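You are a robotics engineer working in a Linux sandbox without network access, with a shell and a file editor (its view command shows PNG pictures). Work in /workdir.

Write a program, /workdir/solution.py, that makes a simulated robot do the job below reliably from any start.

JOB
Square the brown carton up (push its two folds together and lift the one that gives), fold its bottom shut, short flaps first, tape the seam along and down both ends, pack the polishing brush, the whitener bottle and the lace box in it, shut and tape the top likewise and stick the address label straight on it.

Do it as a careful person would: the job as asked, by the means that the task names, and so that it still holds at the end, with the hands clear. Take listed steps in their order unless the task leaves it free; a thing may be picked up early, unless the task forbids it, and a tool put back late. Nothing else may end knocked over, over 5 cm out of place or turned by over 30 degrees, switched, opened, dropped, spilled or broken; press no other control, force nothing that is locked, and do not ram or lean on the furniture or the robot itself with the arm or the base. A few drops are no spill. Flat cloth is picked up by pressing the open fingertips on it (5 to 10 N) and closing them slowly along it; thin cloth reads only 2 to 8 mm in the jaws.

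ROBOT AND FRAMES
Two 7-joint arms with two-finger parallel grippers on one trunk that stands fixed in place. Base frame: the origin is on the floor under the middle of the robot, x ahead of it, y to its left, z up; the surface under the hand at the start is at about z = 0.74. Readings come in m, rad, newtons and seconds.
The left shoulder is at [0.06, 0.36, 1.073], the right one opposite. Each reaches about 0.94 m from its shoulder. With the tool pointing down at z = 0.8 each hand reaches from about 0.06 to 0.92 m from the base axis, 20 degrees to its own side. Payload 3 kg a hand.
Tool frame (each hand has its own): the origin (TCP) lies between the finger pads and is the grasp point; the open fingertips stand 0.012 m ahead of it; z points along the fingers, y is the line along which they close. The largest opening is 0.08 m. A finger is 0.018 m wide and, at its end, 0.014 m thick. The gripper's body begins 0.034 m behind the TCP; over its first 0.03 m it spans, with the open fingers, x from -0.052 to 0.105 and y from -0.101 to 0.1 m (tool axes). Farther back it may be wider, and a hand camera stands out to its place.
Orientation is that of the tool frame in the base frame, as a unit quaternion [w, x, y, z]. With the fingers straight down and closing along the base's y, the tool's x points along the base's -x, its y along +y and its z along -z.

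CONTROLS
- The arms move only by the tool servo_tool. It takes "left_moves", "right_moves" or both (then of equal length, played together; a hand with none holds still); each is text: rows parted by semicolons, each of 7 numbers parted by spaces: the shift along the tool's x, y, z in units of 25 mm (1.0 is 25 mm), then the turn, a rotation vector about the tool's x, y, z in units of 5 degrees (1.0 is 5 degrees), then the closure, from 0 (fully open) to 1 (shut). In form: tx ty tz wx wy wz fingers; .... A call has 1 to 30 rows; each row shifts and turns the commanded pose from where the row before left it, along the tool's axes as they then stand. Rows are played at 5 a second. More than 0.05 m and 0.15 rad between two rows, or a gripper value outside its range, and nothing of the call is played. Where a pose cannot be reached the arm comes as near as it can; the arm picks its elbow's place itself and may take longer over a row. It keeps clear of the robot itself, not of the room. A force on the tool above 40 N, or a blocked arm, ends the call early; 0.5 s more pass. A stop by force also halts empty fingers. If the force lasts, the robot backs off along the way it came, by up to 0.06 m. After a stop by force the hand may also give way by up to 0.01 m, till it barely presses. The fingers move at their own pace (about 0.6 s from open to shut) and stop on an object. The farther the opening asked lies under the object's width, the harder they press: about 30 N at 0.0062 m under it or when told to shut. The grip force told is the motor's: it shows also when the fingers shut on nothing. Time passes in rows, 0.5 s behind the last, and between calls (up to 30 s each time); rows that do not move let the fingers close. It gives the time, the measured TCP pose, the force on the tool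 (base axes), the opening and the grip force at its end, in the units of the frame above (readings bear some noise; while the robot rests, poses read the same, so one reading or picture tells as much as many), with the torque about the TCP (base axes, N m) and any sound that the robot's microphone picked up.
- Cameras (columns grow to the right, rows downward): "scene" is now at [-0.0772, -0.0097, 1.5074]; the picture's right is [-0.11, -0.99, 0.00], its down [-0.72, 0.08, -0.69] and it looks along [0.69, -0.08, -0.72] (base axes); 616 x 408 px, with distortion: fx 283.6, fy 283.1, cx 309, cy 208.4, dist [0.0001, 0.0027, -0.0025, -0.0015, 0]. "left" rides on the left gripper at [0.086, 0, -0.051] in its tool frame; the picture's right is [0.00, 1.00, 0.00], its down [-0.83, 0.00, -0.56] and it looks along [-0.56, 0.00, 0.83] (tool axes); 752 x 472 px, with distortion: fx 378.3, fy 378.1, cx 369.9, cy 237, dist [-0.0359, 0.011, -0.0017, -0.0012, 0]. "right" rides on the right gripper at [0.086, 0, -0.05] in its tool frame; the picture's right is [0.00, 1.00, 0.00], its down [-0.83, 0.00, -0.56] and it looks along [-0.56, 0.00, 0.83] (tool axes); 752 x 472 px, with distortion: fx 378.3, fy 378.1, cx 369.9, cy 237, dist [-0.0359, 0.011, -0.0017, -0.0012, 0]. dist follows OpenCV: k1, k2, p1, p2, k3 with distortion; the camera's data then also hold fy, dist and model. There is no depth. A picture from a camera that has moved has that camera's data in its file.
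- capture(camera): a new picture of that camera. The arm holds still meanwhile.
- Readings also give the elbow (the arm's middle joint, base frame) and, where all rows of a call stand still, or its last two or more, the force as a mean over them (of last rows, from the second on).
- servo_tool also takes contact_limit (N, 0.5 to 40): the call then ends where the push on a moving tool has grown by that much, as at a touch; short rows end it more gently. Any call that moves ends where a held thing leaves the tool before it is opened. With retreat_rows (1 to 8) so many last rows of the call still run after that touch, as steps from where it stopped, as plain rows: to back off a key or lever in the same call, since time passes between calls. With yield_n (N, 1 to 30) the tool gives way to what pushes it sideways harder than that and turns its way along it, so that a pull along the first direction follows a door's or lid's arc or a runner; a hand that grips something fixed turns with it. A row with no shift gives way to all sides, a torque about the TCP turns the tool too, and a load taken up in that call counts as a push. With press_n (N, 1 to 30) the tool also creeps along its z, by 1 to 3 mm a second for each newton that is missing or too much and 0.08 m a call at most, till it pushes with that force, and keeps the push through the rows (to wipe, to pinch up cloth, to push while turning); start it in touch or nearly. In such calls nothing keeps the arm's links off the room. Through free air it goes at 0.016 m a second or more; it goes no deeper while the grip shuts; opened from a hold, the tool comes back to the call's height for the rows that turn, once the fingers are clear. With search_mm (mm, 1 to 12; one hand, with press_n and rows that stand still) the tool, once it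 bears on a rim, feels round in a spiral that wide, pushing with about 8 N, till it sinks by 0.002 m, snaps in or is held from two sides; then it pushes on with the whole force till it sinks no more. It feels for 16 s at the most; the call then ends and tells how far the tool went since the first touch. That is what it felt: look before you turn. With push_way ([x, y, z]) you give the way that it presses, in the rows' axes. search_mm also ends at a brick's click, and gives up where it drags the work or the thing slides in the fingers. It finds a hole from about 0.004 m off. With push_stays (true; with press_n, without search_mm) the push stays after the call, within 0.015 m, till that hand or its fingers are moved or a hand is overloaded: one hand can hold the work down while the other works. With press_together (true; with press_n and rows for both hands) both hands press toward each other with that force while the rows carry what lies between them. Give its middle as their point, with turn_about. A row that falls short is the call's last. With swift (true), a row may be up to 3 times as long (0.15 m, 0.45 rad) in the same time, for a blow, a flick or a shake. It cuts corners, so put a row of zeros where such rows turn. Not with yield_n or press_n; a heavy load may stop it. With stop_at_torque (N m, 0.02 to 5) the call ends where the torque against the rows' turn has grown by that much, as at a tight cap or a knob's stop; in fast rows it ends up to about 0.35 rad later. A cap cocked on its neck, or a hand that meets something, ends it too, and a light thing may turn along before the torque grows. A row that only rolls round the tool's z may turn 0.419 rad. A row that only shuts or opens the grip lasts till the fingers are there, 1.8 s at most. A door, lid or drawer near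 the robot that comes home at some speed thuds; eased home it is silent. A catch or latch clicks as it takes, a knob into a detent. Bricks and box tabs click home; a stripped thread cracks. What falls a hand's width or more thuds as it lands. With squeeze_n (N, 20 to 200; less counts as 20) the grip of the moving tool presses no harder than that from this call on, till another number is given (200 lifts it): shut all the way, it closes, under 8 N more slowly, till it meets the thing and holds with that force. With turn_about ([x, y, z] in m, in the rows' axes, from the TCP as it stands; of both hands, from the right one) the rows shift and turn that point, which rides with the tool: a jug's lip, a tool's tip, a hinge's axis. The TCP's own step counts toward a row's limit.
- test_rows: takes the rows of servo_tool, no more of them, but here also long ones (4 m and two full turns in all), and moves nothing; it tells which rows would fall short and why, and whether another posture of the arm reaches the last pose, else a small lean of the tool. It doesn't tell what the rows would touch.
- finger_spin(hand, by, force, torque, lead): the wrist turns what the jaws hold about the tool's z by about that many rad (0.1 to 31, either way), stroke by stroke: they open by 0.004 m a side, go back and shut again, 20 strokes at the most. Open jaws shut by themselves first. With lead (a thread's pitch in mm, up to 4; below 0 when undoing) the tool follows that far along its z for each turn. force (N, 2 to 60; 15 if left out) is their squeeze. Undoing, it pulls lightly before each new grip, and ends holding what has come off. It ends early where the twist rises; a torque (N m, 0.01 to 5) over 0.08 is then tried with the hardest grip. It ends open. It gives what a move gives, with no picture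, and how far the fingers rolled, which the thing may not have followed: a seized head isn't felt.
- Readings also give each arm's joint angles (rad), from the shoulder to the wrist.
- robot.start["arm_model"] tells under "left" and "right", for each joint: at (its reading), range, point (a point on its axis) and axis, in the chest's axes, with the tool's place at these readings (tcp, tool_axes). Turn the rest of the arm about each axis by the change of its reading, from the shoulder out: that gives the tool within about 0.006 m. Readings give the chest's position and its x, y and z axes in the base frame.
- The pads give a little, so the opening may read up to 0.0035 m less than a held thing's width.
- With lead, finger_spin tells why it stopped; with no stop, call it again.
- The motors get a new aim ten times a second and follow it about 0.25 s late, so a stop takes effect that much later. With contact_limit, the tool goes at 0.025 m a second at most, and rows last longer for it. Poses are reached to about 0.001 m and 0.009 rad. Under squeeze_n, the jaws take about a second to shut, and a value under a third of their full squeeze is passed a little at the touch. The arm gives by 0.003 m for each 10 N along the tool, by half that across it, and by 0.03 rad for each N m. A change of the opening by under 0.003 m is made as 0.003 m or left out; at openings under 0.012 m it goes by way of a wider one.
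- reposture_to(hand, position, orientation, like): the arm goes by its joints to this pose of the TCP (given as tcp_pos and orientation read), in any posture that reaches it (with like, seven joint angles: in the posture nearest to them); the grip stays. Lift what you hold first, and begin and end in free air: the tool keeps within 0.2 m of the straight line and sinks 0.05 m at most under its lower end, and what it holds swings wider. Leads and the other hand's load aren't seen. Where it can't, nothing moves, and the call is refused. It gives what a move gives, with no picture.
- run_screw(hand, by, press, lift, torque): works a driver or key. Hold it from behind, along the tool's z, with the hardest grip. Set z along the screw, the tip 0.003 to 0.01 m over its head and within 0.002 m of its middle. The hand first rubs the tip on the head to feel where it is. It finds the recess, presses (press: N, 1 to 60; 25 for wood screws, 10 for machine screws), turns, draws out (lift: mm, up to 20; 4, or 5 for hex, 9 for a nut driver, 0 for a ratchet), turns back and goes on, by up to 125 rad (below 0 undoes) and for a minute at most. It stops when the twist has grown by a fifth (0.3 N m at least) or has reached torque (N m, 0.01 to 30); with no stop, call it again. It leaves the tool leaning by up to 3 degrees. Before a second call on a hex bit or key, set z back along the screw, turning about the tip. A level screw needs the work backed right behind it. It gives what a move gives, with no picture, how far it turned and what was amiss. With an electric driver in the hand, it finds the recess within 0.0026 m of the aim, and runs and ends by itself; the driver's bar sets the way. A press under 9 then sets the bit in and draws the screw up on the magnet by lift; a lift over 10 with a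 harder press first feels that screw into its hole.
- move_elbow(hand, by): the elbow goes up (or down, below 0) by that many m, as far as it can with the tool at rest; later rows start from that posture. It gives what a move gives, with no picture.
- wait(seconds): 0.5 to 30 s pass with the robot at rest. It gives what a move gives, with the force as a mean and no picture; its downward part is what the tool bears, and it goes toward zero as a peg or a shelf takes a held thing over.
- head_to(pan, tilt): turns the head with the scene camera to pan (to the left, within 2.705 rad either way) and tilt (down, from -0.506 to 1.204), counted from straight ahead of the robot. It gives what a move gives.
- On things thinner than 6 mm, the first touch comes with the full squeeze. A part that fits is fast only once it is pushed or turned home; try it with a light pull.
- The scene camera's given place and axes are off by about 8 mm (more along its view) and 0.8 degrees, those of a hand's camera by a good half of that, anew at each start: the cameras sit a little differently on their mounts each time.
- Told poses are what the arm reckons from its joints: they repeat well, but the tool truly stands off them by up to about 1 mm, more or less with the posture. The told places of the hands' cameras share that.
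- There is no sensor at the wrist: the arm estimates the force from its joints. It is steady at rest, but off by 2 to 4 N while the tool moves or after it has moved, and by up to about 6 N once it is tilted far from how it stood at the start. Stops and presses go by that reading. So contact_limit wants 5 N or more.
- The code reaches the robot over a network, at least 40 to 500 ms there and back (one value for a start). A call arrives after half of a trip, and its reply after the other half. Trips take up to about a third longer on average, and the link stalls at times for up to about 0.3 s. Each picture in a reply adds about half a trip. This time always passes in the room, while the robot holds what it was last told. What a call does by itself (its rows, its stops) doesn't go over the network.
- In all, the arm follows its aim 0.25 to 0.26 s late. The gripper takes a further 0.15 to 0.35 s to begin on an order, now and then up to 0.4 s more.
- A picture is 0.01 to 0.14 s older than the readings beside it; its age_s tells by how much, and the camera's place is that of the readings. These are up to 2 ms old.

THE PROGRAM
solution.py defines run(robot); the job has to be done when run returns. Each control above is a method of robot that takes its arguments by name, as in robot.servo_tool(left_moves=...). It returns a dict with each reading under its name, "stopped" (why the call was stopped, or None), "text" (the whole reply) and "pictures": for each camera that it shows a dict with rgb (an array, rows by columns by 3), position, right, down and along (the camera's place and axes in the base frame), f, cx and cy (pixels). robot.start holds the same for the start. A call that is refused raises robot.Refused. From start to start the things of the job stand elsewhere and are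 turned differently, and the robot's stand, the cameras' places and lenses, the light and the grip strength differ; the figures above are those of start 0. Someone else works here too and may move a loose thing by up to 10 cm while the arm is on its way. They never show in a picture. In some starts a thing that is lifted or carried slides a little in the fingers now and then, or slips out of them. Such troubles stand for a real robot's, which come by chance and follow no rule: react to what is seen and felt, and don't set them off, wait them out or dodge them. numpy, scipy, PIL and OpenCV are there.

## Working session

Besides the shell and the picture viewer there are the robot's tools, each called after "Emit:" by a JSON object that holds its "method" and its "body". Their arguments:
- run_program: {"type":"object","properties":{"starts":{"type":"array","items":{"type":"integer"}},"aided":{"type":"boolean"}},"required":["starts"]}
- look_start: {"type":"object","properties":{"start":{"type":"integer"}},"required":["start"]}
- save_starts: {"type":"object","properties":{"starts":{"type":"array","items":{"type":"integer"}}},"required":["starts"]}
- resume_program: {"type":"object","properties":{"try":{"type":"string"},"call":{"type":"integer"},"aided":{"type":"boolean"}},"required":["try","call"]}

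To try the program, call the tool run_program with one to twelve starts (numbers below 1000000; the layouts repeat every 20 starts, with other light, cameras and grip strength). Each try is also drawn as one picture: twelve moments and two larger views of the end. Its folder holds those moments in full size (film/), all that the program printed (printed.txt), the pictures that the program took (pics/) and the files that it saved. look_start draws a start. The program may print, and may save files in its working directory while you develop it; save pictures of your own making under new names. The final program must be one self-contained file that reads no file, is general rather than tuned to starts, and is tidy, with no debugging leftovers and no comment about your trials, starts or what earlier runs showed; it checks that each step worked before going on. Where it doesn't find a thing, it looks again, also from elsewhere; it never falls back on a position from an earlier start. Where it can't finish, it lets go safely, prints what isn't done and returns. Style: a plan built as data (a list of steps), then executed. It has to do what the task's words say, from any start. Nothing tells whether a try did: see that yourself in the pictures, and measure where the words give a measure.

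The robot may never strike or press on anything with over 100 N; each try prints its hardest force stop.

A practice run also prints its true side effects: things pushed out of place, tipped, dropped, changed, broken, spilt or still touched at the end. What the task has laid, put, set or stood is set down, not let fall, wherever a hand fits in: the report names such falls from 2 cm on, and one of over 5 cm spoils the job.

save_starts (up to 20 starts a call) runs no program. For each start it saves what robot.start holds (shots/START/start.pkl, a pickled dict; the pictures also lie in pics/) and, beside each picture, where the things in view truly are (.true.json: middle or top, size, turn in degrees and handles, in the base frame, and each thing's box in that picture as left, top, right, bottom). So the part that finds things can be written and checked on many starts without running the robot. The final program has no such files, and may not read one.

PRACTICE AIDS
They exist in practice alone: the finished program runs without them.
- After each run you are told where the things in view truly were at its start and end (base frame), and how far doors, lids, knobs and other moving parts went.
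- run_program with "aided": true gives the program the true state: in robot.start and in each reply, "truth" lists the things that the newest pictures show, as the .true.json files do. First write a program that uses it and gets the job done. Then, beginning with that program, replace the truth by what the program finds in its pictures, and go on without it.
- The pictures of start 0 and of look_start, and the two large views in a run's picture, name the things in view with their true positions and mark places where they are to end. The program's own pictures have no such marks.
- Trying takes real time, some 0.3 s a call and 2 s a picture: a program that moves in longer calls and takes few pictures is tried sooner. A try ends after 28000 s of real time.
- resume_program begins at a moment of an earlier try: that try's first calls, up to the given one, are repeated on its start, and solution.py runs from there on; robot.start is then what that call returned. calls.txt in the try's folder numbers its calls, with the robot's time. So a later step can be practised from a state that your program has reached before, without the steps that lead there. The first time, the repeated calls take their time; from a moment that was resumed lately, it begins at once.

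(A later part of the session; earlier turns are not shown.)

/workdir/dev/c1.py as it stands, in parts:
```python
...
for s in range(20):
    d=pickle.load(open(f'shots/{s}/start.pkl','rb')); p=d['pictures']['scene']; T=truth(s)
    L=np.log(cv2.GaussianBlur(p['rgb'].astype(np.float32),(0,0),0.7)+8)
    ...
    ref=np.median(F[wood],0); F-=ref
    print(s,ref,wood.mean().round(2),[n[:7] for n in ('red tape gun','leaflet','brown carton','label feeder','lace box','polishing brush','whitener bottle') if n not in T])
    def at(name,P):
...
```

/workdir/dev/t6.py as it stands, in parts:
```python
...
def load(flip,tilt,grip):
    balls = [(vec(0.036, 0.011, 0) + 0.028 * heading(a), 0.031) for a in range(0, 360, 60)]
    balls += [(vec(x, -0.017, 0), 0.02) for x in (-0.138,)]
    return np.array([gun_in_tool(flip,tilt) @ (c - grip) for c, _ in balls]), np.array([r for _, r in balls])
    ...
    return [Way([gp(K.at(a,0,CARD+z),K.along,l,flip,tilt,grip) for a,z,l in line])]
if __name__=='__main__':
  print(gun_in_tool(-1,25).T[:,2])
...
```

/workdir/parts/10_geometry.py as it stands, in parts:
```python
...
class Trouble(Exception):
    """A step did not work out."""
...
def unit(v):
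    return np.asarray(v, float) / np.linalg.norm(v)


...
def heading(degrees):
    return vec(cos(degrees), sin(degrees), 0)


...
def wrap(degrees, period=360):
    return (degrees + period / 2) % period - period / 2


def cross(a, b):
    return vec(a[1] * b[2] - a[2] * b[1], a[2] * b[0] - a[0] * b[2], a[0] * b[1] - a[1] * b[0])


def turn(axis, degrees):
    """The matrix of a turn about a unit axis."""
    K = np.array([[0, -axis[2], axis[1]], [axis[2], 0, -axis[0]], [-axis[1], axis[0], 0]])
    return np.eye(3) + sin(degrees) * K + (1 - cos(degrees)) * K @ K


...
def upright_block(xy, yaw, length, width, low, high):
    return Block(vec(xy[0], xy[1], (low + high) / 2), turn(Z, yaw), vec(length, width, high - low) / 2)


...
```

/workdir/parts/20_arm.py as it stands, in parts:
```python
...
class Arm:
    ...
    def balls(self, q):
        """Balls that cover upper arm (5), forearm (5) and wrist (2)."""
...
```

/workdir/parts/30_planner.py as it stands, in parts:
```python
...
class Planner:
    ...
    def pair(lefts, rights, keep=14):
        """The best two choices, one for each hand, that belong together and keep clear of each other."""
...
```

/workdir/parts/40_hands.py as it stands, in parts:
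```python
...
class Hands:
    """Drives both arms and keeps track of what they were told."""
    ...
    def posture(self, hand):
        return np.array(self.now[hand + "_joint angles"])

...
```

View /workdir/my/m.png

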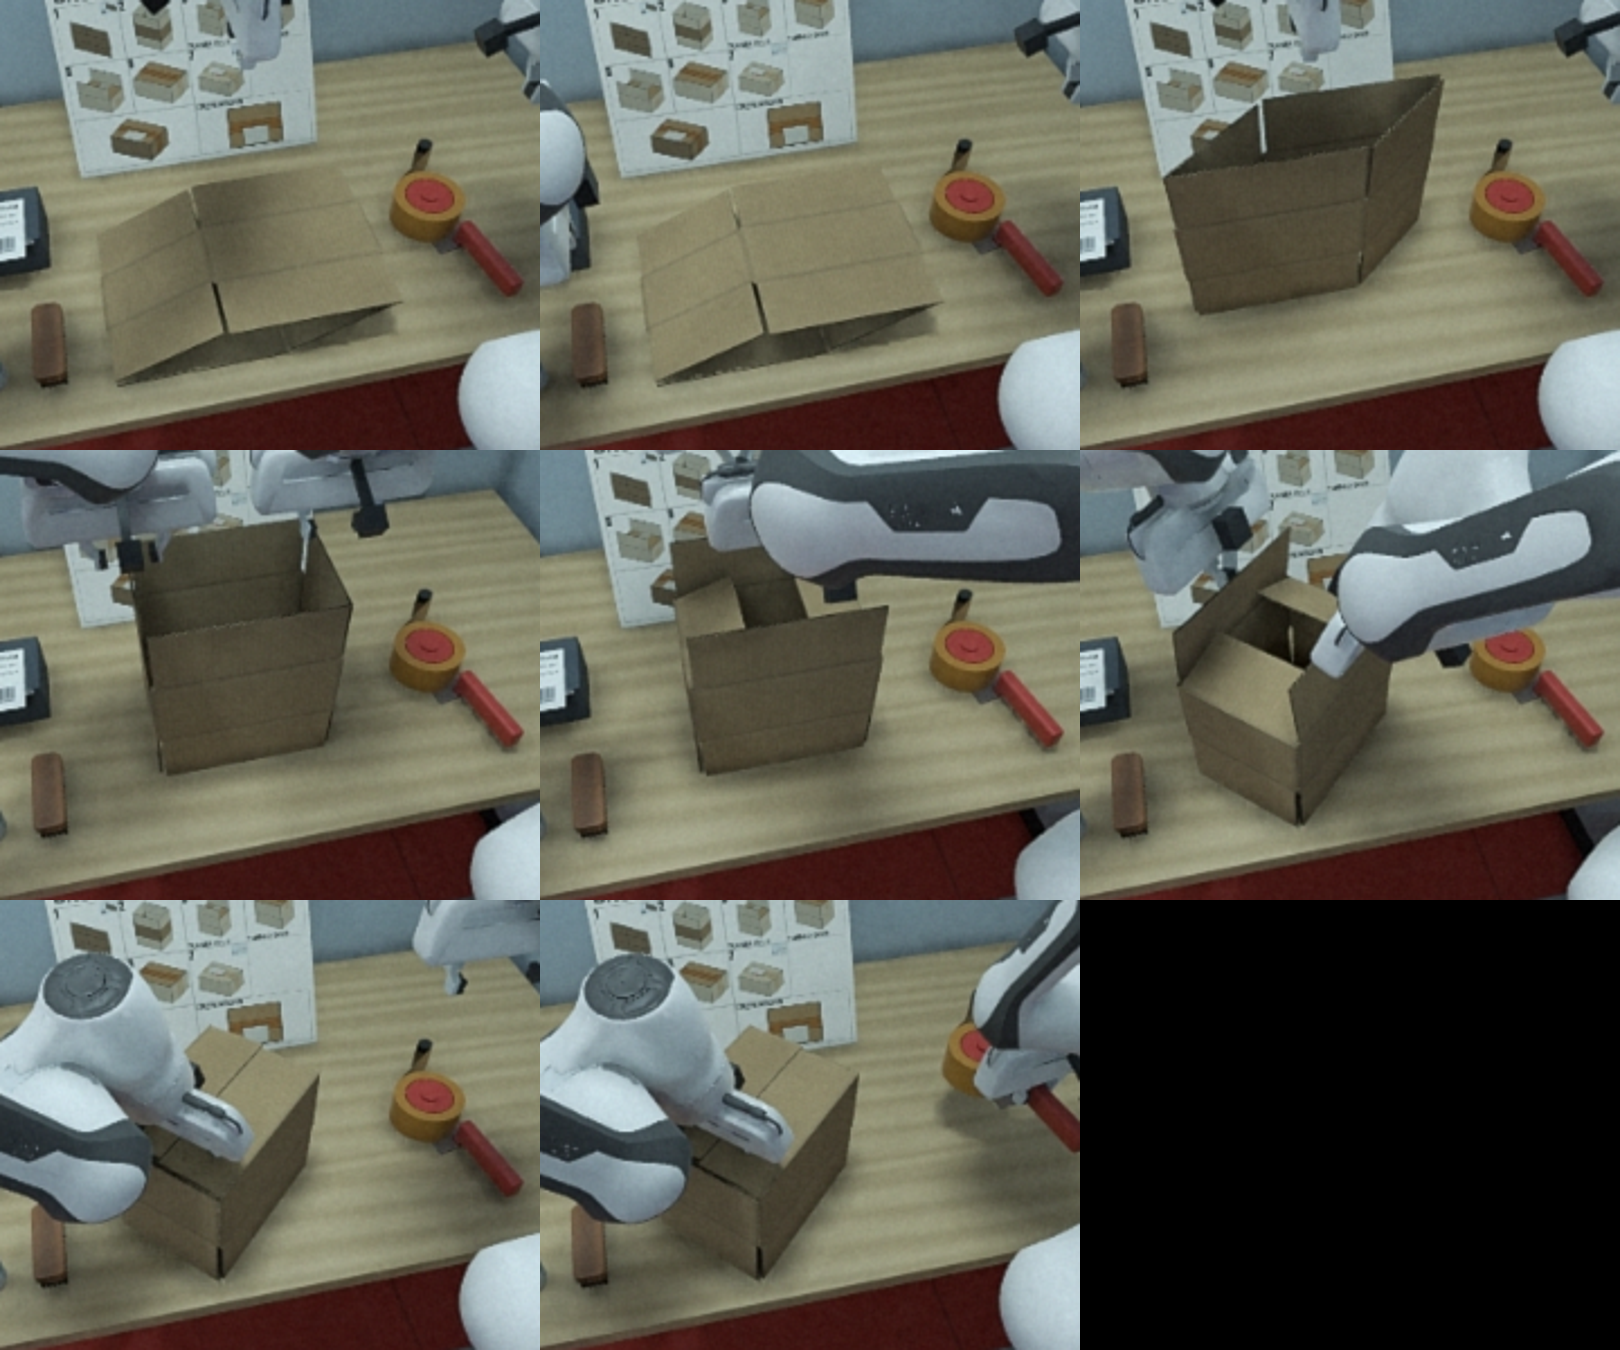

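```bash
cd /workdir && cat > parts/44_views.py <<'E'

# ---------------------------------------------------------------- pictures

class View:
    """An undistorted picture with its camera's place, the colours relative to the table's, and what the arms hide."""

    def __init__(self, picture, mount, balls):
        self.mount = mount
        self.told_place = np.array(picture["position"])
        self.told_axes = np.column_stack([picture[axis] for axis in ("right", "down", "along")])
        self.focus = vec(picture["f"], picture.get("fy", picture["f"]))
        self.centre = vec(picture["cx"], picture["cy"])
        K = np.array([[self.focus[0], 0, self.centre[0]], [0, self.focus[1], self.centre[1]], [0, 0, 1]])
        rgb = cv2.undistort(np.asarray(picture["rgb"], np.float32), K, np.array(picture.get("dist", np.zeros(5))))
        self.size = np.array(rgb.shape[1::-1])
        red, green, blue = np.moveaxis(np.log(cv2.GaussianBlur(rgb, (0, 0), 0.8) + 8), 2, 0)
        colour = np.dstack([green, red - green, blue - green])
        self.rays = self.ray(np.dstack(np.meshgrid(*(np.arange(n) for n in self.size))))
        self.arm_depth = self.depth_of(*balls)
        wood = (np.abs(colour - vec(4.9, 0.1, -0.35)) < vec(1.1, 0.22, 0.26)).all(2) & (self.arm_depth > 2)
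        self.colour = colour - (np.median(colour[wood], 0) if wood.any() else 0)

    def camera(self):
        """The camera's place and axes, set right by what is known of its mount."""
        return (self.told_place + self.told_axes @ self.mount[:3],
                self.told_axes @ cv2.Rodrigues(self.mount[3:].copy())[0])

    def ray(self, pixels):
        flat = (pixels - self.centre) / self.focus
        rays = np.concatenate([flat, np.ones_like(flat[..., :1])], -1) @ self.camera()[1].T
        return rays / np.linalg.norm(rays, axis=-1, keepdims=True)

    def project(self, points):
        place, axes = self.camera()
        own = (points - place) @ axes
        return own[..., :2] / np.maximum(own[..., 2:], 0.01) * self.focus + self.centre

    def on_level(self, rays, z):
        place = self.camera()[0]
        return place + rays * (z - place[2]) / np.minimum(rays[..., 2:], -1e-3)

    def depth_of(self, centres, radii):
        """For each pixel, how far away the nearest of the balls is."""
        offsets = centres - self.camera()[0]
        far = np.linalg.norm(offsets, axis=1)
        apart = far > radii + 0.035
        offsets, far, radii = offsets[apart], far[apart], radii[apart] + 0.004 + 0.012 * far[apart]
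        hit = self.rays[2::4, 2::4] @ offsets.T > np.sqrt(far ** 2 - radii ** 2)
        return cv2.resize(np.where(hit, far - radii, 9).min(2, initial=9), self.size, interpolation=cv2.INTER_NEAREST)

    def sample(self, image, pixels):
        flat = pixels.reshape(-1, pixels.shape[-2], 2).astype(np.float32)
        values = cv2.remap(image.astype(np.float32, copy=False), flat, None, cv2.INTER_LINEAR)
        return values.reshape(pixels.shape[:-1] + image.shape[2:])

    def shows(self, points):
        """Whether points lie in the picture and in front of the arms."""
        depth = self.sample(cv2.erode(self.arm_depth, np.ones((3, 3))), self.project(points))
        return depth > np.linalg.norm(points - self.camera()[0], axis=-1)


# ---------------------------------------------------------------- the loose things

Kind = namedtuple("Kind", "parts colour period")
Sighting = namedtuple("Sighting", "pose view outline match seen")


def prism(x, y, length, width, low, high, rounding=0.0):
    """The corners of an upright block or cylinder that stands on the table, in its thing's axes."""
    corners = [vec(x + np.sign(cos(a)) * (length / 2 - rounding), y + np.sign(sin(a)) * (width / 2 - rounding), 0)
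               + rounding * heading(a) for a in (np.arange(7.5, 360, 15) if rounding else range(45, 360, 90))]
    return np.array([corner + (TABLE + z) * Z for corner in corners for z in (low, high)])


def white(light, red, blue):
    return (light > -0.45) & (blue > 0.11) & (red > -0.25) & (red < 0.02)


BRUSH, BOTTLE, BOX, LABEL = "polishing brush", "whitener bottle", "lace box", "address label"
GUN, LEAFLET = "tape gun", "leaflet"
KINDS = {
    BOX: Kind([prism(0, 0, 0.085, 0.048, 0, 0.03)], lambda light, red, blue: (red > 0.17) & (red - blue > 0.38), 180),
    BRUSH: Kind([prism(0, 0, 0.12, 0.042, 0.02, 0.038, 0.012)],
                lambda light, red, blue: (red > 0.085) & (red < 0.4) & (blue > -0.13) & (light < -0.1), 180),
    BOTTLE: Kind([prism(0, 0, 0.028, 0.028, 0.055, 0.071, 0.014)], lambda light, red, blue: red < -0.3, 0),
    LABEL: Kind([prism(0, 0, 0.114, 0.076, 0.0745, 0.075)], white, 180),
    GUN: Kind([prism(0.036, 0.011, 0.074, 0.074, 0.054, 0.056, 0.037),
               prism(-0.088, -0.017, 0.13, 0.026, 0.012, 0.046, 0.006)],
              lambda light, red, blue: (red > 0.36) & (blue > -0.12), 360),
    LEAFLET: Kind([np.array([(x, y, z) for y in (-0.21, 0.21) for x, z in ((0, TABLE), (0.09, 1.005))])], white, 360),
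}


def posed(points, pose):
    """Points of a thing that stands at (x, y, yaw)."""
    return points @ turn(Z, pose[2]).T + vec(pose[0], pose[1], 0)


def hulls(view, kind, pose):
    flat = [view.project(posed(part, pose)) for part in kind.parts]
    return [points[cv2.convexHull(points.astype(np.float32), returnPoints=False)[:, 0]] for points in flat]


def misfit(view, kind, pose, outline):
    """How many pixels the outline lies outside of the thing, less an even spread that blur accounts for."""
    distances = []
    for hull in hulls(view, kind, pose):
        sides = np.roll(hull, -1, 0) - hull
        normals = sides[:, ::-1] * (1, -1) / (np.linalg.norm(sides, axis=1, keepdims=True) + 1e-9)
        distances.append((outline @ normals.T - (hull * normals).sum(1)).max(1))
    distances = np.min(distances, 0)
    return distances - np.clip(np.average(distances, weights=1 / (1 + (distances / 2) ** 4)), -1.5, 1.5)


def sightings(view, kind, table):
    """Every patch of the kind's colour on the table, with the pose that fits it and how well, the best first."""
    floor = view.on_level(view.rays, TABLE)
    free = (view.arm_depth > 2) & (np.abs(floor - table.centre)[..., :2] < table.half[:2] - 0.004).all(2)
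    inner = cv2.erode(free.astype(np.uint8), np.ones((5, 5)), borderValue=0)
    mask = cv2.morphologyEx((kind.colour(*np.moveaxis(view.colour, 2, 0)) & free).astype(np.uint8),
                            cv2.MORPH_CLOSE, np.ones((3, 3)))
    mask = cv2.morphologyEx(mask, cv2.MORPH_OPEN, np.ones((3, 3)))
    corners = np.concatenate(kind.parts)
    middle, reach = corners.mean(0), np.linalg.norm(np.ptp(corners, axis=0)[:2])
    patches = [c[:, 0] for c in cv2.findContours(mask, cv2.RETR_EXTERNAL, cv2.CHAIN_APPROX_NONE)[0] if len(c) > 14]
    places = np.array([view.on_level(view.ray(patch.mean(0)), middle[2]) for patch in patches])
    found = []
    for patch, place in zip(patches, places):
        group = [patch] if len(kind.parts) == 1 else [
            p for p, other in zip(patches, places) if np.linalg.norm(other - place) < 0.7 * reach]
        outline = np.concatenate(group)
        spread = view.on_level(view.ray(outline), middle[2])
        outline = outline[inner[outline[:, 1], outline[:, 0]] > 0].astype(float)
        if len(outline) < 12 or not 0.4 < np.linalg.norm(np.ptp(spread, axis=0)) / reach < 2.6:
            continue
        outline = outline[::1 + len(outline) // 90]
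        fits = [least_squares(lambda pose: misfit(view, kind, pose, outline),
                              [*(spread.mean(0) - turn(Z, yaw) @ middle)[:2], yaw], x_scale=(0.01, 0.01, 10),
                              loss="soft_l1", max_nfev=12) for yaw in range(0, max(kind.period, 1), 60)]
        pose = least_squares(lambda pose: misfit(view, kind, pose, outline), min(fits, key=lambda f: f.cost).x,
                             x_scale=(0.01, 0.01, 10), loss="cauchy", max_nfev=20).x
        pose[2] = wrap(pose[2], kind.period) if kind.period else 0
        model = np.zeros_like(mask)
        shapes = [hull.round().astype(np.int32) for hull in hulls(view, kind, pose)]
        for shape in shapes:
            cv2.fillConvexPoly(model, shape, 1)
        filled = cv2.fillPoly(np.zeros_like(mask), group, 1) > 0
        model = (model > 0) & free
        found.append(Sighting(pose, view, outline, (model & filled).sum() / (model | filled).sum(),
                              model.sum() / (1 + sum(cv2.contourArea(shape) for shape in shapes))))
    return sorted(found, key=lambda s: -s.match)


def table_top(view):
    """The table, from where its wood begins ahead of the robot and ends to the right."""
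    xs, ys = np.arange(0.1, 1.3, 0.004), np.arange(0.3, -1.4, -0.01)
    grid = np.stack(np.broadcast_arrays(xs[:, None], ys, TABLE), -1)
    light, red, blue = np.moveaxis(view.sample(view.colour, view.project(grid)), 2, 0)
    shown = view.shows(grid)
    wood = (light > -0.45) & (np.abs(red) < 0.12) & (np.abs(blue) < 0.1) & shown
    ahead = ys > -0.45
    rows = np.flatnonzero(wood[:, ahead].sum(1) > 0.5 * np.maximum(shown[:, ahead].sum(1), 20))
    if not len(rows):
        raise Trouble("the table is not to be seen")
    front = xs[rows[0]]
    deep = (xs > front + 0.25) & (xs < front + 0.6)
    right = ys[np.flatnonzero(wood[deep].sum(0) > 0.3 * np.maximum(shown[deep].sum(0), 10))[-1]]
    return upright_block((front + 0.34, right + 1.0), 0, 0.68, 2.0, TABLE - 0.04, TABLE)
E
cat > dev/p1.py <<'E'
import pickle,json,glob,sys,time
exec(''.join(open(f).read() for f in sorted(glob.glob('/workdir/parts/[0-8]*.py'))))
np.set_printoptions(precision=3,suppress=True,linewidth=220)
class Fake:
    def __init__(s,d): s.start=d
def truth(s):
    T={}
    for f in glob.glob(f'/workdir/shots/{s}/pics/*.true.json'):
        for t in json.load(open(f))['things']: T[t['name'].replace('red ','')]=t
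    return T
def allballs(H):
    b=[H.balls(h,H.posture(h)[None])[1] for h in HANDS]
    return np.concatenate([x[0][0] for x in b]),np.concatenate([x[1] for x in b])
def start(s):
    d=pickle.load(open(f'/workdir/shots/{s}/start.pkl','rb')); H=Hands(Fake(d))
    return d,{c:View(p,np.zeros(6),allballs(H)) for c,p in d['pictures'].items()}
if __name__=='__main__':
  ims=[]
  for s in range(20):
    t0=time.time(); d,V=start(s); v=V['scene']; T=truth(s); tb=table_top(v)
    o='%2d e%.2f r%.2f '%(s,tb.centre[0]-0.34,tb.centre[1]-1)
    im=d['pictures']['scene']['rgb'].copy(); im[v.arm_depth<2]//=2
    for n,k in KINDS.items():
        F=sightings(v,k,tb)
        o+='| %s '%n.split()[-1][:3]+' '.join('%.2f/%.1f'%(f.match,f.seen) for f in F[:2])
        if F and n in T and n!=LEAFLET: o+=' %+3.0f %+3.0f %+3.0f'%(*(1000*(F[0].pose[:2]-T[n]['centre'][:2])),wrap(F[0].pose[2]-T[n]['yaw']-90*(n==LABEL),k.period) if k.period else 0)
        for f in F[:2 if n==LEAFLET else 1]:
            for h in hulls(v,k,f.pose): cv2.polylines(im,[h.round().astype(np.int32)],True,(0,255,0))
    print(o,'%.1fs'%(time.time()-t0))
    ims.append(im[60:330,100:520])
  cv2.imwrite('/workdir/my/m.png',np.vstack([np.hstack(ims[i*4:i*4+4]) for i in range(5)])[...,::-1])
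E
python3 dev/p1.py
```

```text
 0 e0.39 r-0.93 | box 0.88/1.1  +4 +16  +0| bru 0.90/1.1  +3 +15  +0| bot 0.71/1.2  +0 +14  +0| lab 0.66/1.1 0.17/1.1 +12 +14  -1| gun 0.66/1.1 0.66/1.1| lea 0.89/0.4 0.87/0.8 1.3s
 1 e0.29 r-0.80 | box 0.87/1.1 0.58/1.1  -6 -10  +2| bru 0.79/1.1  -7  -3  +2| bot 0.69/1.2 0.26/1.2  -6  -6  +0| lab 0.95/0.2 0.71/1.1 -351 -760 -69| gun 0.69/1.1 0.69/1.1| lea 0.84/0.7 0.81/1.0 1.2s
 2 e0.24 r-0.92 | box 0.89/1.1  +5  +3  -0| bru 0.85/1.1  +0  +1  +0| bot 0.70/1.2  +4  +2  +0| lab 0.86/0.3 0.70/1.1 -356 +405 +40| gun 0.73/1.1 0.73/1.1| lea 0.92/0.5 0.73/0.7 1.4s
 3 e0.24 r-1.05 | box 0.91/1.1  +6  -8  +0| bru 0.90/1.1  +4  -7  +1| bot 0.78/1.2  +7 -11  +0| lab 0.76/1.1 0.40/1.1 +16 -10  -1| gun 0.75/1.1 0.75/1.1 +14 -24  +1| lea 0.92/0.3 0.83/0.5 1.3s
 4 e0.25 r-0.84 | box 0.85/1.1 0.57/1.1 +16  -8  -0| bru 0.86/1.1 +12 -10  -0| bot 0.73/1.2 +17 -10  +0| lab 0.93/0.2 0.65/1.1 -337 -703 -62| gun 0.73/1.1 0.73/1.1| lea 0.98/0.4 0.86/0.4 1.3s
 5 e0.29 r-0.93 | box 0.77/1.1 0.58/1.1  -1  +5  -0| bru 0.79/1.1  -1  +8  +0| bot 0.67/1.2  +0  +6  +0| lab 0.88/0.2 0.65/1.1 -264 +672 +61| gun 0.65/1.1 0.65/1.1| lea 0.96/0.4 0.65/0.6 1.2s
 6 e0.39 r-0.97 | box 0.92/1.1 0.58/1.1  +5  +8  +1| bru 0.88/1.1 0.13/1.1  +6  +6  -2| bot 0.58/1.2  +9  +9  +0| lab 0.61/1.1 0.23/1.1 +20  +5  -1| gun 0.73/1.1 0.73/1.1| lea 0.88/0.4 0.81/0.3 1.3s
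 7 e0.30 r-0.88 | box 0.87/1.1 +20  +4  -1| bru 0.90/1.1 +20  +4  -0| bot 0.70/1.3 +27  +1  +0| lab 0.76/1.0 0.19/1.1 +33  -4 -19| gun 0.73/1.1 0.73/1.1 +23  -8  -1| lea 0.91/0.4 0.81/0.3 1.2s
 8 e0.25 r-0.93 | box 0.88/1.1 0.55/1.1 +16  -7  -1| bru 0.85/1.1 +12  -6  +0| bot 0.74/1.2 +19  -6  +0| lab 0.80/0.3 0.76/0.4 -279 -563 -71| gun 0.76/0.9 0.76/0.9| lea 0.94/0.5 0.79/0.3 1.3s
 9 e0.23 r-0.94 | box 0.94/1.1  -0  -6  +0| bru 0.87/1.1  -5 -10  +1| bot 0.78/1.2  -2  -5  +0| lab 0.94/0.2 0.72/0.3 -390 +462 +22| gun 0.76/1.1 0.76/1.1  +0 -23  +0| lea 0.92/0.5 0.73/0.5 1.3s
10 e0.24 r-0.92 | box 0.92/1.1 +10  +9  -1| bru 0.85/1.1  +7  +4  +1| bot 0.78/1.1  +8  +7  +0| lab 0.63/0.6 0.60/1.1 -287 -628 -68| gun 0.76/1.1 0.76/1.1  +8  -2  -0| lea 0.96/0.7 0.91/0.7 1.3s
11 e0.40 r-0.98 | box 0.83/1.1 0.54/1.1 +15  -9  -2| bru 0.89/1.1 0.07/1.1  +9  -9  +0| bot 0.74/1.2 +14  -6  +0| lab 0.68/1.1 0.23/1.1 +26 -12  -5| gun 0.72/1.1 0.72/1.1| lea 0.92/0.3 0.89/0.5 1.3s
12 e0.23 r-0.86 | box 0.90/1.1 0.59/1.1  -5  +6  +0| bru 0.81/1.1 0.14/1.1  -9  +6  +1| bot 0.66/1.2  -5 +10  +0| lab 0.91/0.2 0.73/0.3 -331 +349 +84| gun 0.74/1.1 0.74/1.1  -7  +2  -0| lea 0.91/0.5 0.83/0.9 1.3s
13 e0.25 r-0.94 | box 0.84/1.1 0.55/1.1 +17  +4  +1| bru 0.94/1.1 +17  +4  +1| bot 0.66/1.2 +17  +0  +0| lab 0.94/0.2 0.65/0.3 -370 +536 -78| gun 0.74/1.1 0.74/1.1| lea 0.92/0.5 0.75/0.4 1.4s
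14 e0.40 r-0.96 | box 0.87/1.1  +9  +0  +1| bru 0.83/1.1  +6  +0  +1| bot 0.63/1.2  +8  +1  +0| lab 0.66/1.1 0.48/1.1 +17  -1  -0| gun 0.70/1.1 0.70/1.1| lea 0.92/0.4 0.83/0.6 1.3s
15 e0.29 r-0.88 | box 0.88/1.1  +8 -15  -3| bru 0.83/1.1  +4 -13  +1| bot 0.68/1.2  +3 -12  +0| lab 0.88/0.2 0.70/1.1 -362 +448 +26| gun 0.68/1.1 0.68/1.1| lea 0.93/0.5 0.88/0.3 1.2s
16 e0.22 r-0.85 | box 0.86/1.1 0.59/1.1 -17  +9  +0| bru 0.86/1.1 -18  +9  +1| bot 0.73/1.2 -17  +9  +0| lab 0.93/0.3 0.89/0.1 -408 -646 -30| gun 0.74/1.0 0.74/1.0| lea 0.94/0.5 0.82/0.9 1.3s
17 e0.28 r-0.82 | box 0.85/1.1 0.57/1.1 -11 -16  +1| bru 0.84/1.1 -11 -13  -0| bot 0.63/1.2 0.32/1.2 -15 -19  +0| lab 0.80/0.1 0.73/1.1 -375 +363 +75| gun 0.69/1.1 0.69/1.1| lea 0.95/0.5 0.85/0.7 1.3s
18 e0.25 r-0.86 | box 0.89/1.1 +18  +4  -0| bru 0.90/1.1 +14  +1  -0| bot 0.71/1.2 +20  +4  +0| lab 0.70/1.1 0.21/1.1 +33  -3  -1| gun 0.71/1.1 0.71/1.1 +10  -2  -1| lea 0.88/0.5 0.72/1.0 1.1s
19 e0.50 r-0.95 | box 0.85/1.1 +20 +15  +1| bru 0.81/1.1 +19 +11  +2| bot 0.59/1.3 +26 +14  +0| lab 0.77/0.6 0.65/1.1 +50 -511 -37| gun 0.65/1.2 0.65/1.2| lea 0.94/0.2 0.79/0.4 1.2s
```

View /workdir/my/m.png

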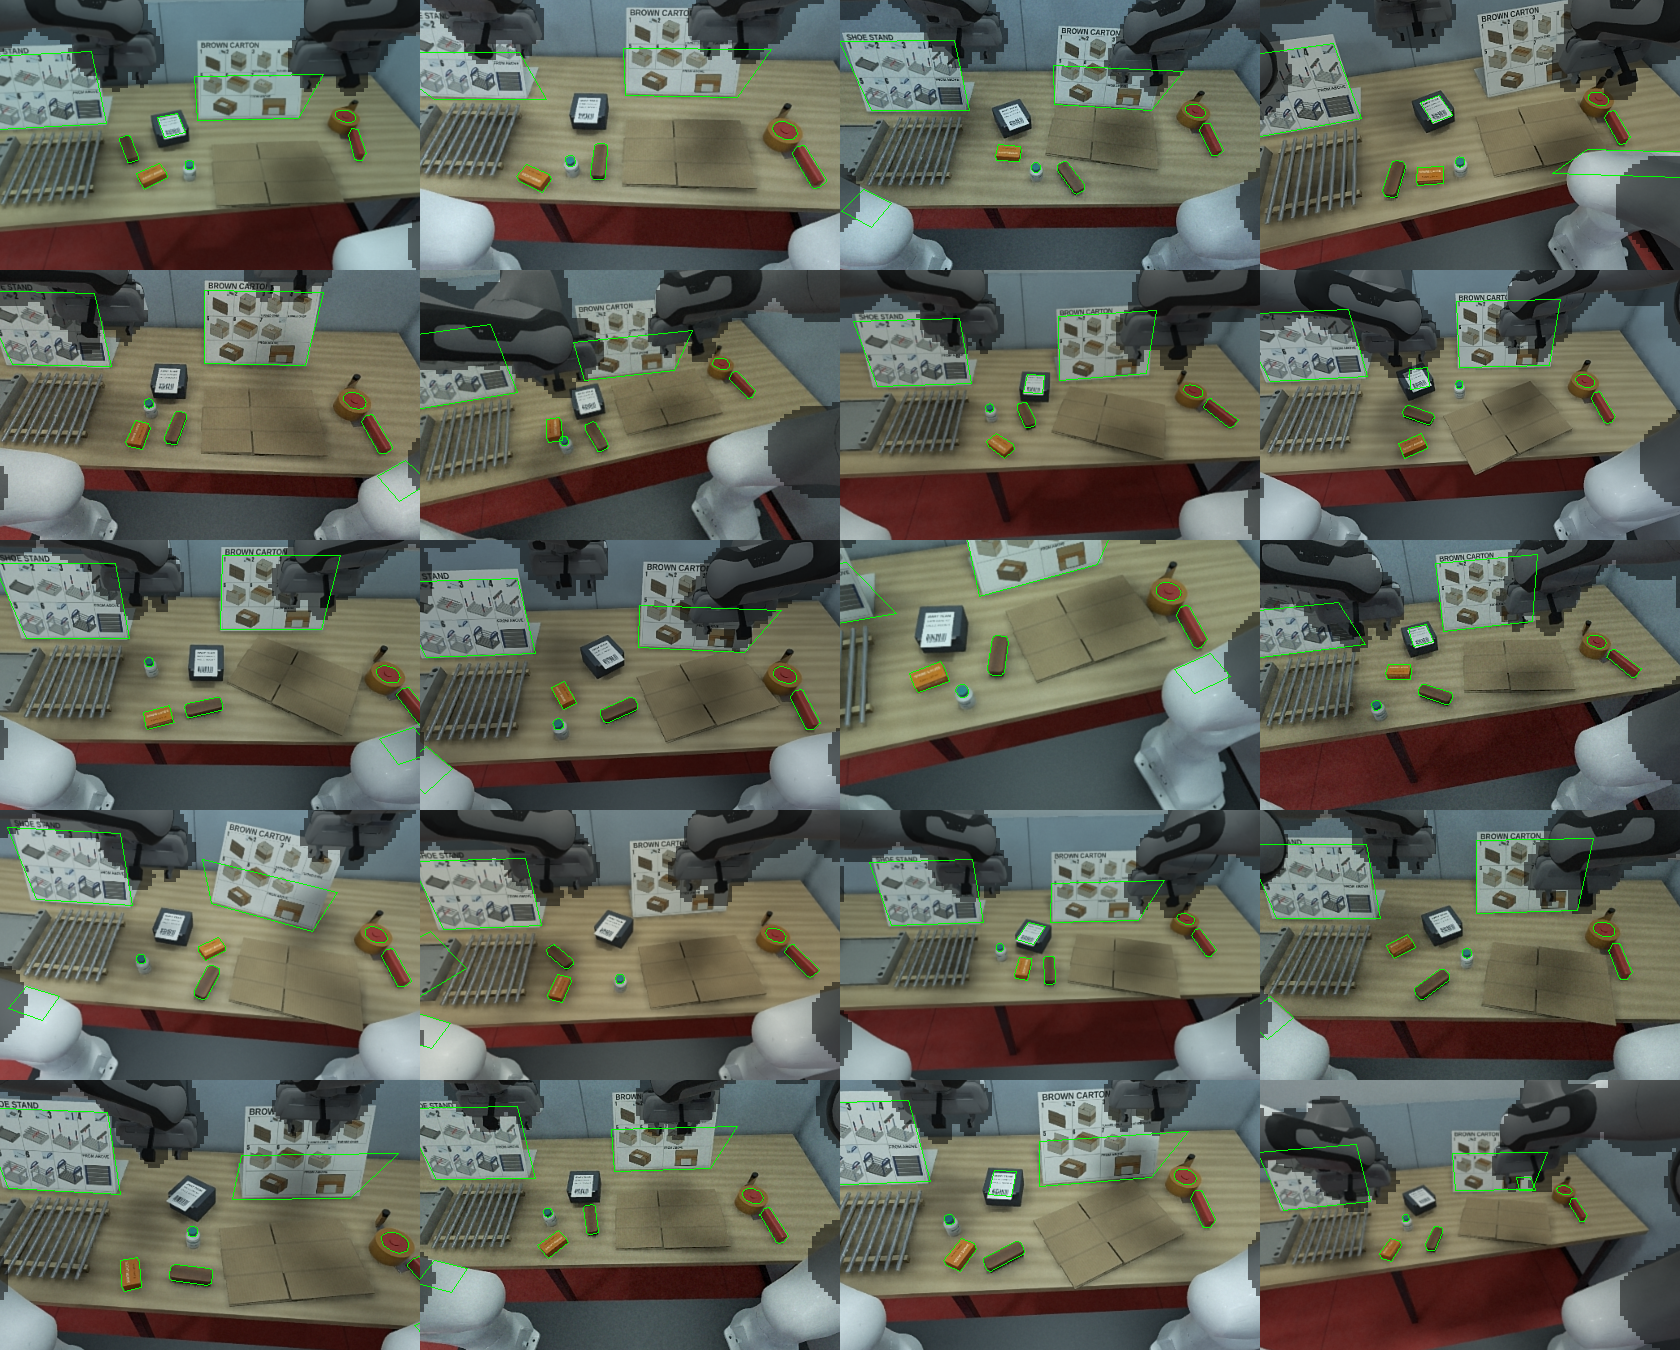

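```bash
cd /workdir && python3 - <<'E'
import re
p='parts/44_views.py'; s=open(p).read()
s=s.replace('''Kind = namedtuple("Kind", "parts colour period")''','''Kind = namedtuple("Kind", "parts colour yaws")''')
a=s.index('def white('); b=s.index('def posed(')
s=s[:a]+'''def white(light, red, blue):
    return (light > np.maximum(-0.7, cv2.dilate(light, np.ones((7, 7))) - 0.5)) & (blue > 0.11) & (abs(red + 0.11) < 0.14)


BRUSH, BOTTLE, BOX, LABEL = "polishing brush", "whitener bottle", "lace box", "address label"
GUN, FEEDER, LEAFLET = "tape gun", "label feeder", "leaflet"
GOODS = (BOX, BRUSH, BOTTLE)
KINDS = {
    BOX: Kind([prism(0, 0, 0.085, 0.048, 0, 0.03)],
              lambda light, red, blue: (red > 0.17) & (red - blue > 0.38), (-60, 0, 60)),
    BRUSH: Kind([prism(0, 0, 0.12, 0.042, 0.02, 0.038, 0.012)],
                lambda light, red, blue: (red > 0.085) & (red < 0.4) & (blue > -0.13) & (light < -0.1), (-60, 0, 60)),
    BOTTLE: Kind([prism(0, 0, 0.028, 0.028, 0.055, 0.071, 0.014)], lambda light, red, blue: red < -0.3, (0,)),
    GUN: Kind([prism(0.036, 0.011, 0.074, 0.074, 0.054, 0.056, 0.037),
               prism(-0.088, -0.017, 0.13, 0.026, 0.012, 0.046, 0.006)],
              lambda light, red, blue: (red > 0.36) & (blue > -0.12), range(0, 360, 60)),
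    FEEDER: Kind([prism(0, 0, 0.118, 0.12, 0, 0.074, 0.004)],
                 lambda light, red, blue: (light < -0.6) & (blue > 0.1) & (red < 0.05) | white(light, red, blue),
                 (-30, 0, 30)),
    LABEL: Kind([prism(0, 0, 0.114, 0.076, 0.0745, 0.075)], white, (-30, 0, 30)),
    LEAFLET: Kind([np.array([(x, y, z) for y in (-0.21, 0.21) for x, z in ((0, TABLE), (0.09, 1.005))])], white, (0,)),
}


'''+s[b:]
s=s.replace("for yaw in range(0, max(kind.period, 1), 60)]","for yaw in kind.yaws]")
s=s.replace("        pose[2] = wrap(pose[2], kind.period) if kind.period else 0\n","        pose[2] = wrap(pose[2])\n")
s=s.replace("key=lambda s: -s.match)","key=lambda s: -s.match * min(1, s.seen + 0.2))")
s=s.replace("        self.colour = colour - (np.median(colour[wood], 0) if wood.any() else 0)\n",
"""        self.colour = (colour - (np.median(colour[wood], 0) if wood.any() else 0)).astype(np.float32)
        self.tone = np.dstack([2 * np.exp(self.colour[..., 0] / 2), 2 * self.colour[..., 1:]])
""")
open(p,'w').write(s)
E
cat > parts/46_carton.py <<'E'

# ---------------------------------------------------------------- the carton

LENGTH, WIDTH, HEIGHT = 0.24, 0.17, 0.101
CARD, FLAP = 0.0035, 0.085
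LYING, BOTTOM_UP, UPRIGHT = "lying", "bottom up", "upright"
RIM = {BOTTOM_UP: 0.927, UPRIGHT: 0.8445}


class Carton(namedtuple("Carton", "stance x y yaw shear flaps", defaults=(90, (0, 0, 0, 0)))):
    """The carton's middle, the heading of its length, the angle between its walls and those of its upper flaps.

    Walls and flaps are counted from the front one, which lies on the side away from `across`.
    """

    @property
    def along(self):
        return heading(self.yaw)

    @property
    def across(self):
        return heading(self.yaw + 90)

    @property
    def middle(self):
        return vec(self.x, self.y, 0)

    def at(self, along, across, up):
        """A point measured from the middle of the standing carton's rim."""
        return self.middle + along * self.along + across * self.across + (RIM[self.stance] + up) * Z

    def frame(self):
        """The middle of the tube and its axes, the last of which runs through it."""
        if self.stance == LYING:
            return (self.middle + (TABLE + CARD + WIDTH * sin(self.shear) / 2) * Z,
                    np.column_stack([self.along, Z, -self.across]))
        return self.at(0, 0, -HEIGHT / 2), np.column_stack([self.along, self.across, Z])

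    def panels(self):
        """The outer faces of the walls, the upper flaps and, while they are open, the lower flaps."""
        long, short = LENGTH * X, WIDTH * heading(self.shear)
        corners = np.array([0 * X, long, long + short, short]) - (long + short) / 2
        walls, upper, lower = [], [], []
        for k, angle in enumerate(self.flaps):
            a, b = corners[k], corners[(k + 1) % 4]
            run = unit(b - a)
            out, half = cross(run, Z), (HEIGHT / 2 - CARD * (k % 2)) * Z
            walls.append(np.array([a - half, b - half, b + half, a + half]) + CARD * out)
            for flaps, way, fold in ((upper, 1, angle), (lower, -1, 0)):
                hinge = np.array([a + 0.002 * run, b - 0.002 * run]) + way * half
                hinge += CARD * (out * cos(fold) + way * Z * sin(fold))
                flaps.append(np.vstack([hinge, hinge[::-1] + FLAP * (way * Z * cos(fold) - out * sin(fold))]))
        middle, axes = self.frame()
        return np.array(walls + upper + lower * (self.stance != UPRIGHT)) @ axes.T + middle

    def block(self):
        middle, axes = self.frame()
        own = ((self.panels() - middle) @ axes).reshape(-1, 3)
        return Block(middle + axes @ (own.min(0) + own.max(0)) / 2, axes, np.ptp(own, axis=0) / 2)

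    def numbers(self):
        return vec(self.x, self.y, self.yaw, self.shear, *self.flaps)

    def with_numbers(self, numbers):
        return Carton(self.stance, *numbers[:4], tuple(numbers[4:]))


def edge_pieces(view, carton):
    """The visible pieces of the carton's edges, as a function that gives five points of each for any such carton."""
    panels = carton.panels()
    picks = []
    for p, flat in enumerate(view.project(panels)):
        for k in range(4):
            hinge = k % 2 == 0 if p < 4 else k == 0
            if not hinge or (4 <= p < 8 and carton.flaps[p - 4] > 40) or (p < 4 and k == 0 and carton.stance == UPRIGHT):
                count = round(np.linalg.norm(flat[k] - flat[(k + 1) % 4]) / 16)
                picks += [(p, k, (n + np.linspace(0.1, 0.9, 5)) / count) for n in range(count)]
    p, k, share = (np.array(column) for column in zip(*picks))

    def points(panels):
        return panels[p, k][:, None] + share[..., None] * (panels[p, (k + 1) % 4] - panels[p, k])[:, None]

    marks, eye = points(panels), view.camera()[0]
    visible = view.shows(marks).all(1)
    sight = (eye - marks) / np.linalg.norm(eye - marks, axis=2, keepdims=True)
    for a, b, _, d in panels:
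        inverse = np.linalg.inv(np.column_stack([b - a, d - a, unit(cross(b - a, d - a))]))
        own, way = (marks - a) @ inverse.T, sight @ inverse.T
        far = -own[..., 2] / (way[..., 2] + 1e-9)
        hit = own[..., :2] + far[..., None] * way[..., :2]
        visible &= ((far > 0.002) & (np.abs(hit - 0.5) < 0.495).all(2)).sum(1) < 2
    p, k, share = p[visible], k[visible], share[visible]
    return (lambda other: points(other.panels())), p


def normals_of(pixels):
    run = pixels[..., -1, :] - pixels[..., 0, :]
    return run[..., ::-1] * (1, -1) / (np.linalg.norm(run, axis=-1, keepdims=True) + 1e-9)


def edge_strength(view, pixels, normals):
    """From 0 to 1, how much of an edge the picture shows along each piece."""
    step = view.sample(view.tone, pixels + normals[..., None, :]) - view.sample(view.tone, pixels - normals[..., None, :])
    mean = np.linalg.norm(step.mean(-2), axis=-1)
    return mean / (mean + 0.08)


def search_carton(view, guesses, reach):
    """The few best of the guesses, each shifted by up to a reach to where the picture's edges bear it out most."""
    steps = np.arange(-reach, reach + 0.001, 0.005)
    shifts = np.array([(x, y, 0) for x in steps for y in steps])
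    rated = []
    for guess in guesses:
        marks = edge_pieces(view, guess)[0](guess)[:, ::2]
        if len(marks) > 5:
            pixels = view.project(marks + shifts[:, None, None])
            score = edge_strength(view, pixels, normals_of(pixels)).mean(1)
            x, y, _ = shifts[score.argmax()]
            rated.append((score.max(), guess._replace(x=guess.x + x, y=guess.y + y)))
    return [guess for _, guess in sorted(rated, key=lambda pair: -pair[0])[:4]]


def refine_carton(view, carton, spread):
    """Draws the carton's edges onto the picture's. Gives the carton and how well it then fits."""
    prior = carton.numbers()
    for reach in (4, 2.5, 2):
        points, _ = edge_pieces(view, carton)
        pixels = view.project(points(carton))
        normals = normals_of(pixels)
        offsets = np.arange(-reach, reach + 0.1, 0.25)
        profile = edge_strength(view, pixels + offsets[:, None, None, None] * normals[:, None], normals)
        best = (profile / (1 - profile) * np.exp(-0.5 * (offsets[:, None] / reach) ** 2)).argmax(0)
        weight = profile[best, np.arange(len(best))] * (best > 0) * (best < len(offsets) - 1)
        found = (pixels[:, 2] * normals).sum(1) + offsets[best]

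        def residuals(numbers):
            miss = (view.project(points(carton.with_numbers(numbers))[:, 2]) * normals).sum(1) - found
            return np.concatenate([2 * weight * np.sign(miss) * np.sqrt(np.log1p(miss ** 2)), (numbers - prior) / spread])

        carton = carton.with_numbers(least_squares(residuals, carton.numbers(), x_scale=spread, max_nfev=8).x)
    pixels = view.project(points(carton))
    return carton, edge_strength(view, pixels, normals_of(pixels)).mean()
E
cat > dev/p2.py <<'E'
exec(open('/workdir/dev/p1.py').read().split("if __name__")[0])
def draw(v,im,c,col=(0,255,0),z=3):
    pts=v.project(edge_pieces(v,c)[0](c))
    for q in pts: cv2.line(im,tuple(((q[0]+.5)*z-.5).round().astype(int)),tuple(((q[-1]+.5)*z-.5).round().astype(int)),col)
if __name__=='__main__':
  ims=[]
  for s in range(20):
    t0=time.time(); d,V=start(s); v=V['scene']; T=truth(s); tb=table_top(v); e=tb.centre[0]-0.34
    F={n:sightings(v,k,tb) for n,k in KINDS.items()}
    o='%2d '%s+' '.join(n[-3:]+' '+','.join('%.2f/%.1f'%(f.match,f.seen) for f in F[n][:2]) for n in (FEEDER,LABEL,LEAFLET))
    off=np.mean([F[n][0].pose[:2]-T[n]['centre'][:2] for n in GOODS],0)
    t0=time.time()
    C=search_carton(v,[Carton(LYING,e+0.2,-0.17,y,2) for y in range(-130,-49,3)],0.13)
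    R=[refine_carton(v,c,vec(.02,.02,5,.3,.3,.3,.3,.3)) for c in C]; c,sc=max(R,key=lambda r:r[1])
    o+=' | '+' '.join('%.2f'%r[1] for r in R)
    if 'brown carton' in T:
        t=T['brown carton']; m=np.array(t['centre'])+0.085*heading(t['yaw']); o+=' err %+3.0f %+3.0f %+.1f'%(*(1000*(c.middle-m)[:2]-1000*off),c.yaw-t['yaw'])
    print(o,'%.1fs'%(time.time()-t0))
    u,w=v.project(c.middle+0.74*Z).astype(int); im=cv2.resize(d['pictures']['scene']['rgb'],None,fx=2,fy=2,interpolation=cv2.INTER_CUBIC); draw(v,im,c,z=2)
    ims.append(im[2*w-130:2*w+130,2*u-200:2*u+200])
  cv2.imwrite('/workdir/my/m.png',np.vstack([np.hstack(ims[i*4:i*4+4]) for i in range(5)])[...,::-1])
E
mv parts/50_ways.py dev/old_ways.py
python3 - <<'E'
p='/workdir/dev/p1.py'; s=open(p).read()
s=s.replace("return np.concatenate([x[0][0] for x in b]),np.concatenate([x[1] for x in b])","B=[H.planner.arms[h].base for h in HANDS]\n    return np.concatenate([x[0][0] for x in b]+[x[0] for x in B]),np.concatenate([x[1] for x in b]+[x[1] for x in B])")
open(p,'w').write(s)
E
python3 dev/p2.py
```

```text
Traceback (most recent call last):
  File "/workdir/dev/p2.py", line 13, in <module>
    C=search_carton(v,[Carton(LYING,e+0.2,-0.17,y,2) for y in range(-130,-49,3)],0.13)
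  File "<string>", line 746, in search_carton
  File "<string>", line 732, in edge_strength
  File "<string>", line 509, in sample
cv2.error: OpenCV(4.12.0) /io/opencv/modules/imgproc/src/imgwarp.cpp:1713: error: (-215:Assertion failed) dst.cols < SHRT_MAX && dst.rows < SHRT_MAX && src.cols < SHRT_MAX && src.rows < SHRT_MAX in function 'remap'
```

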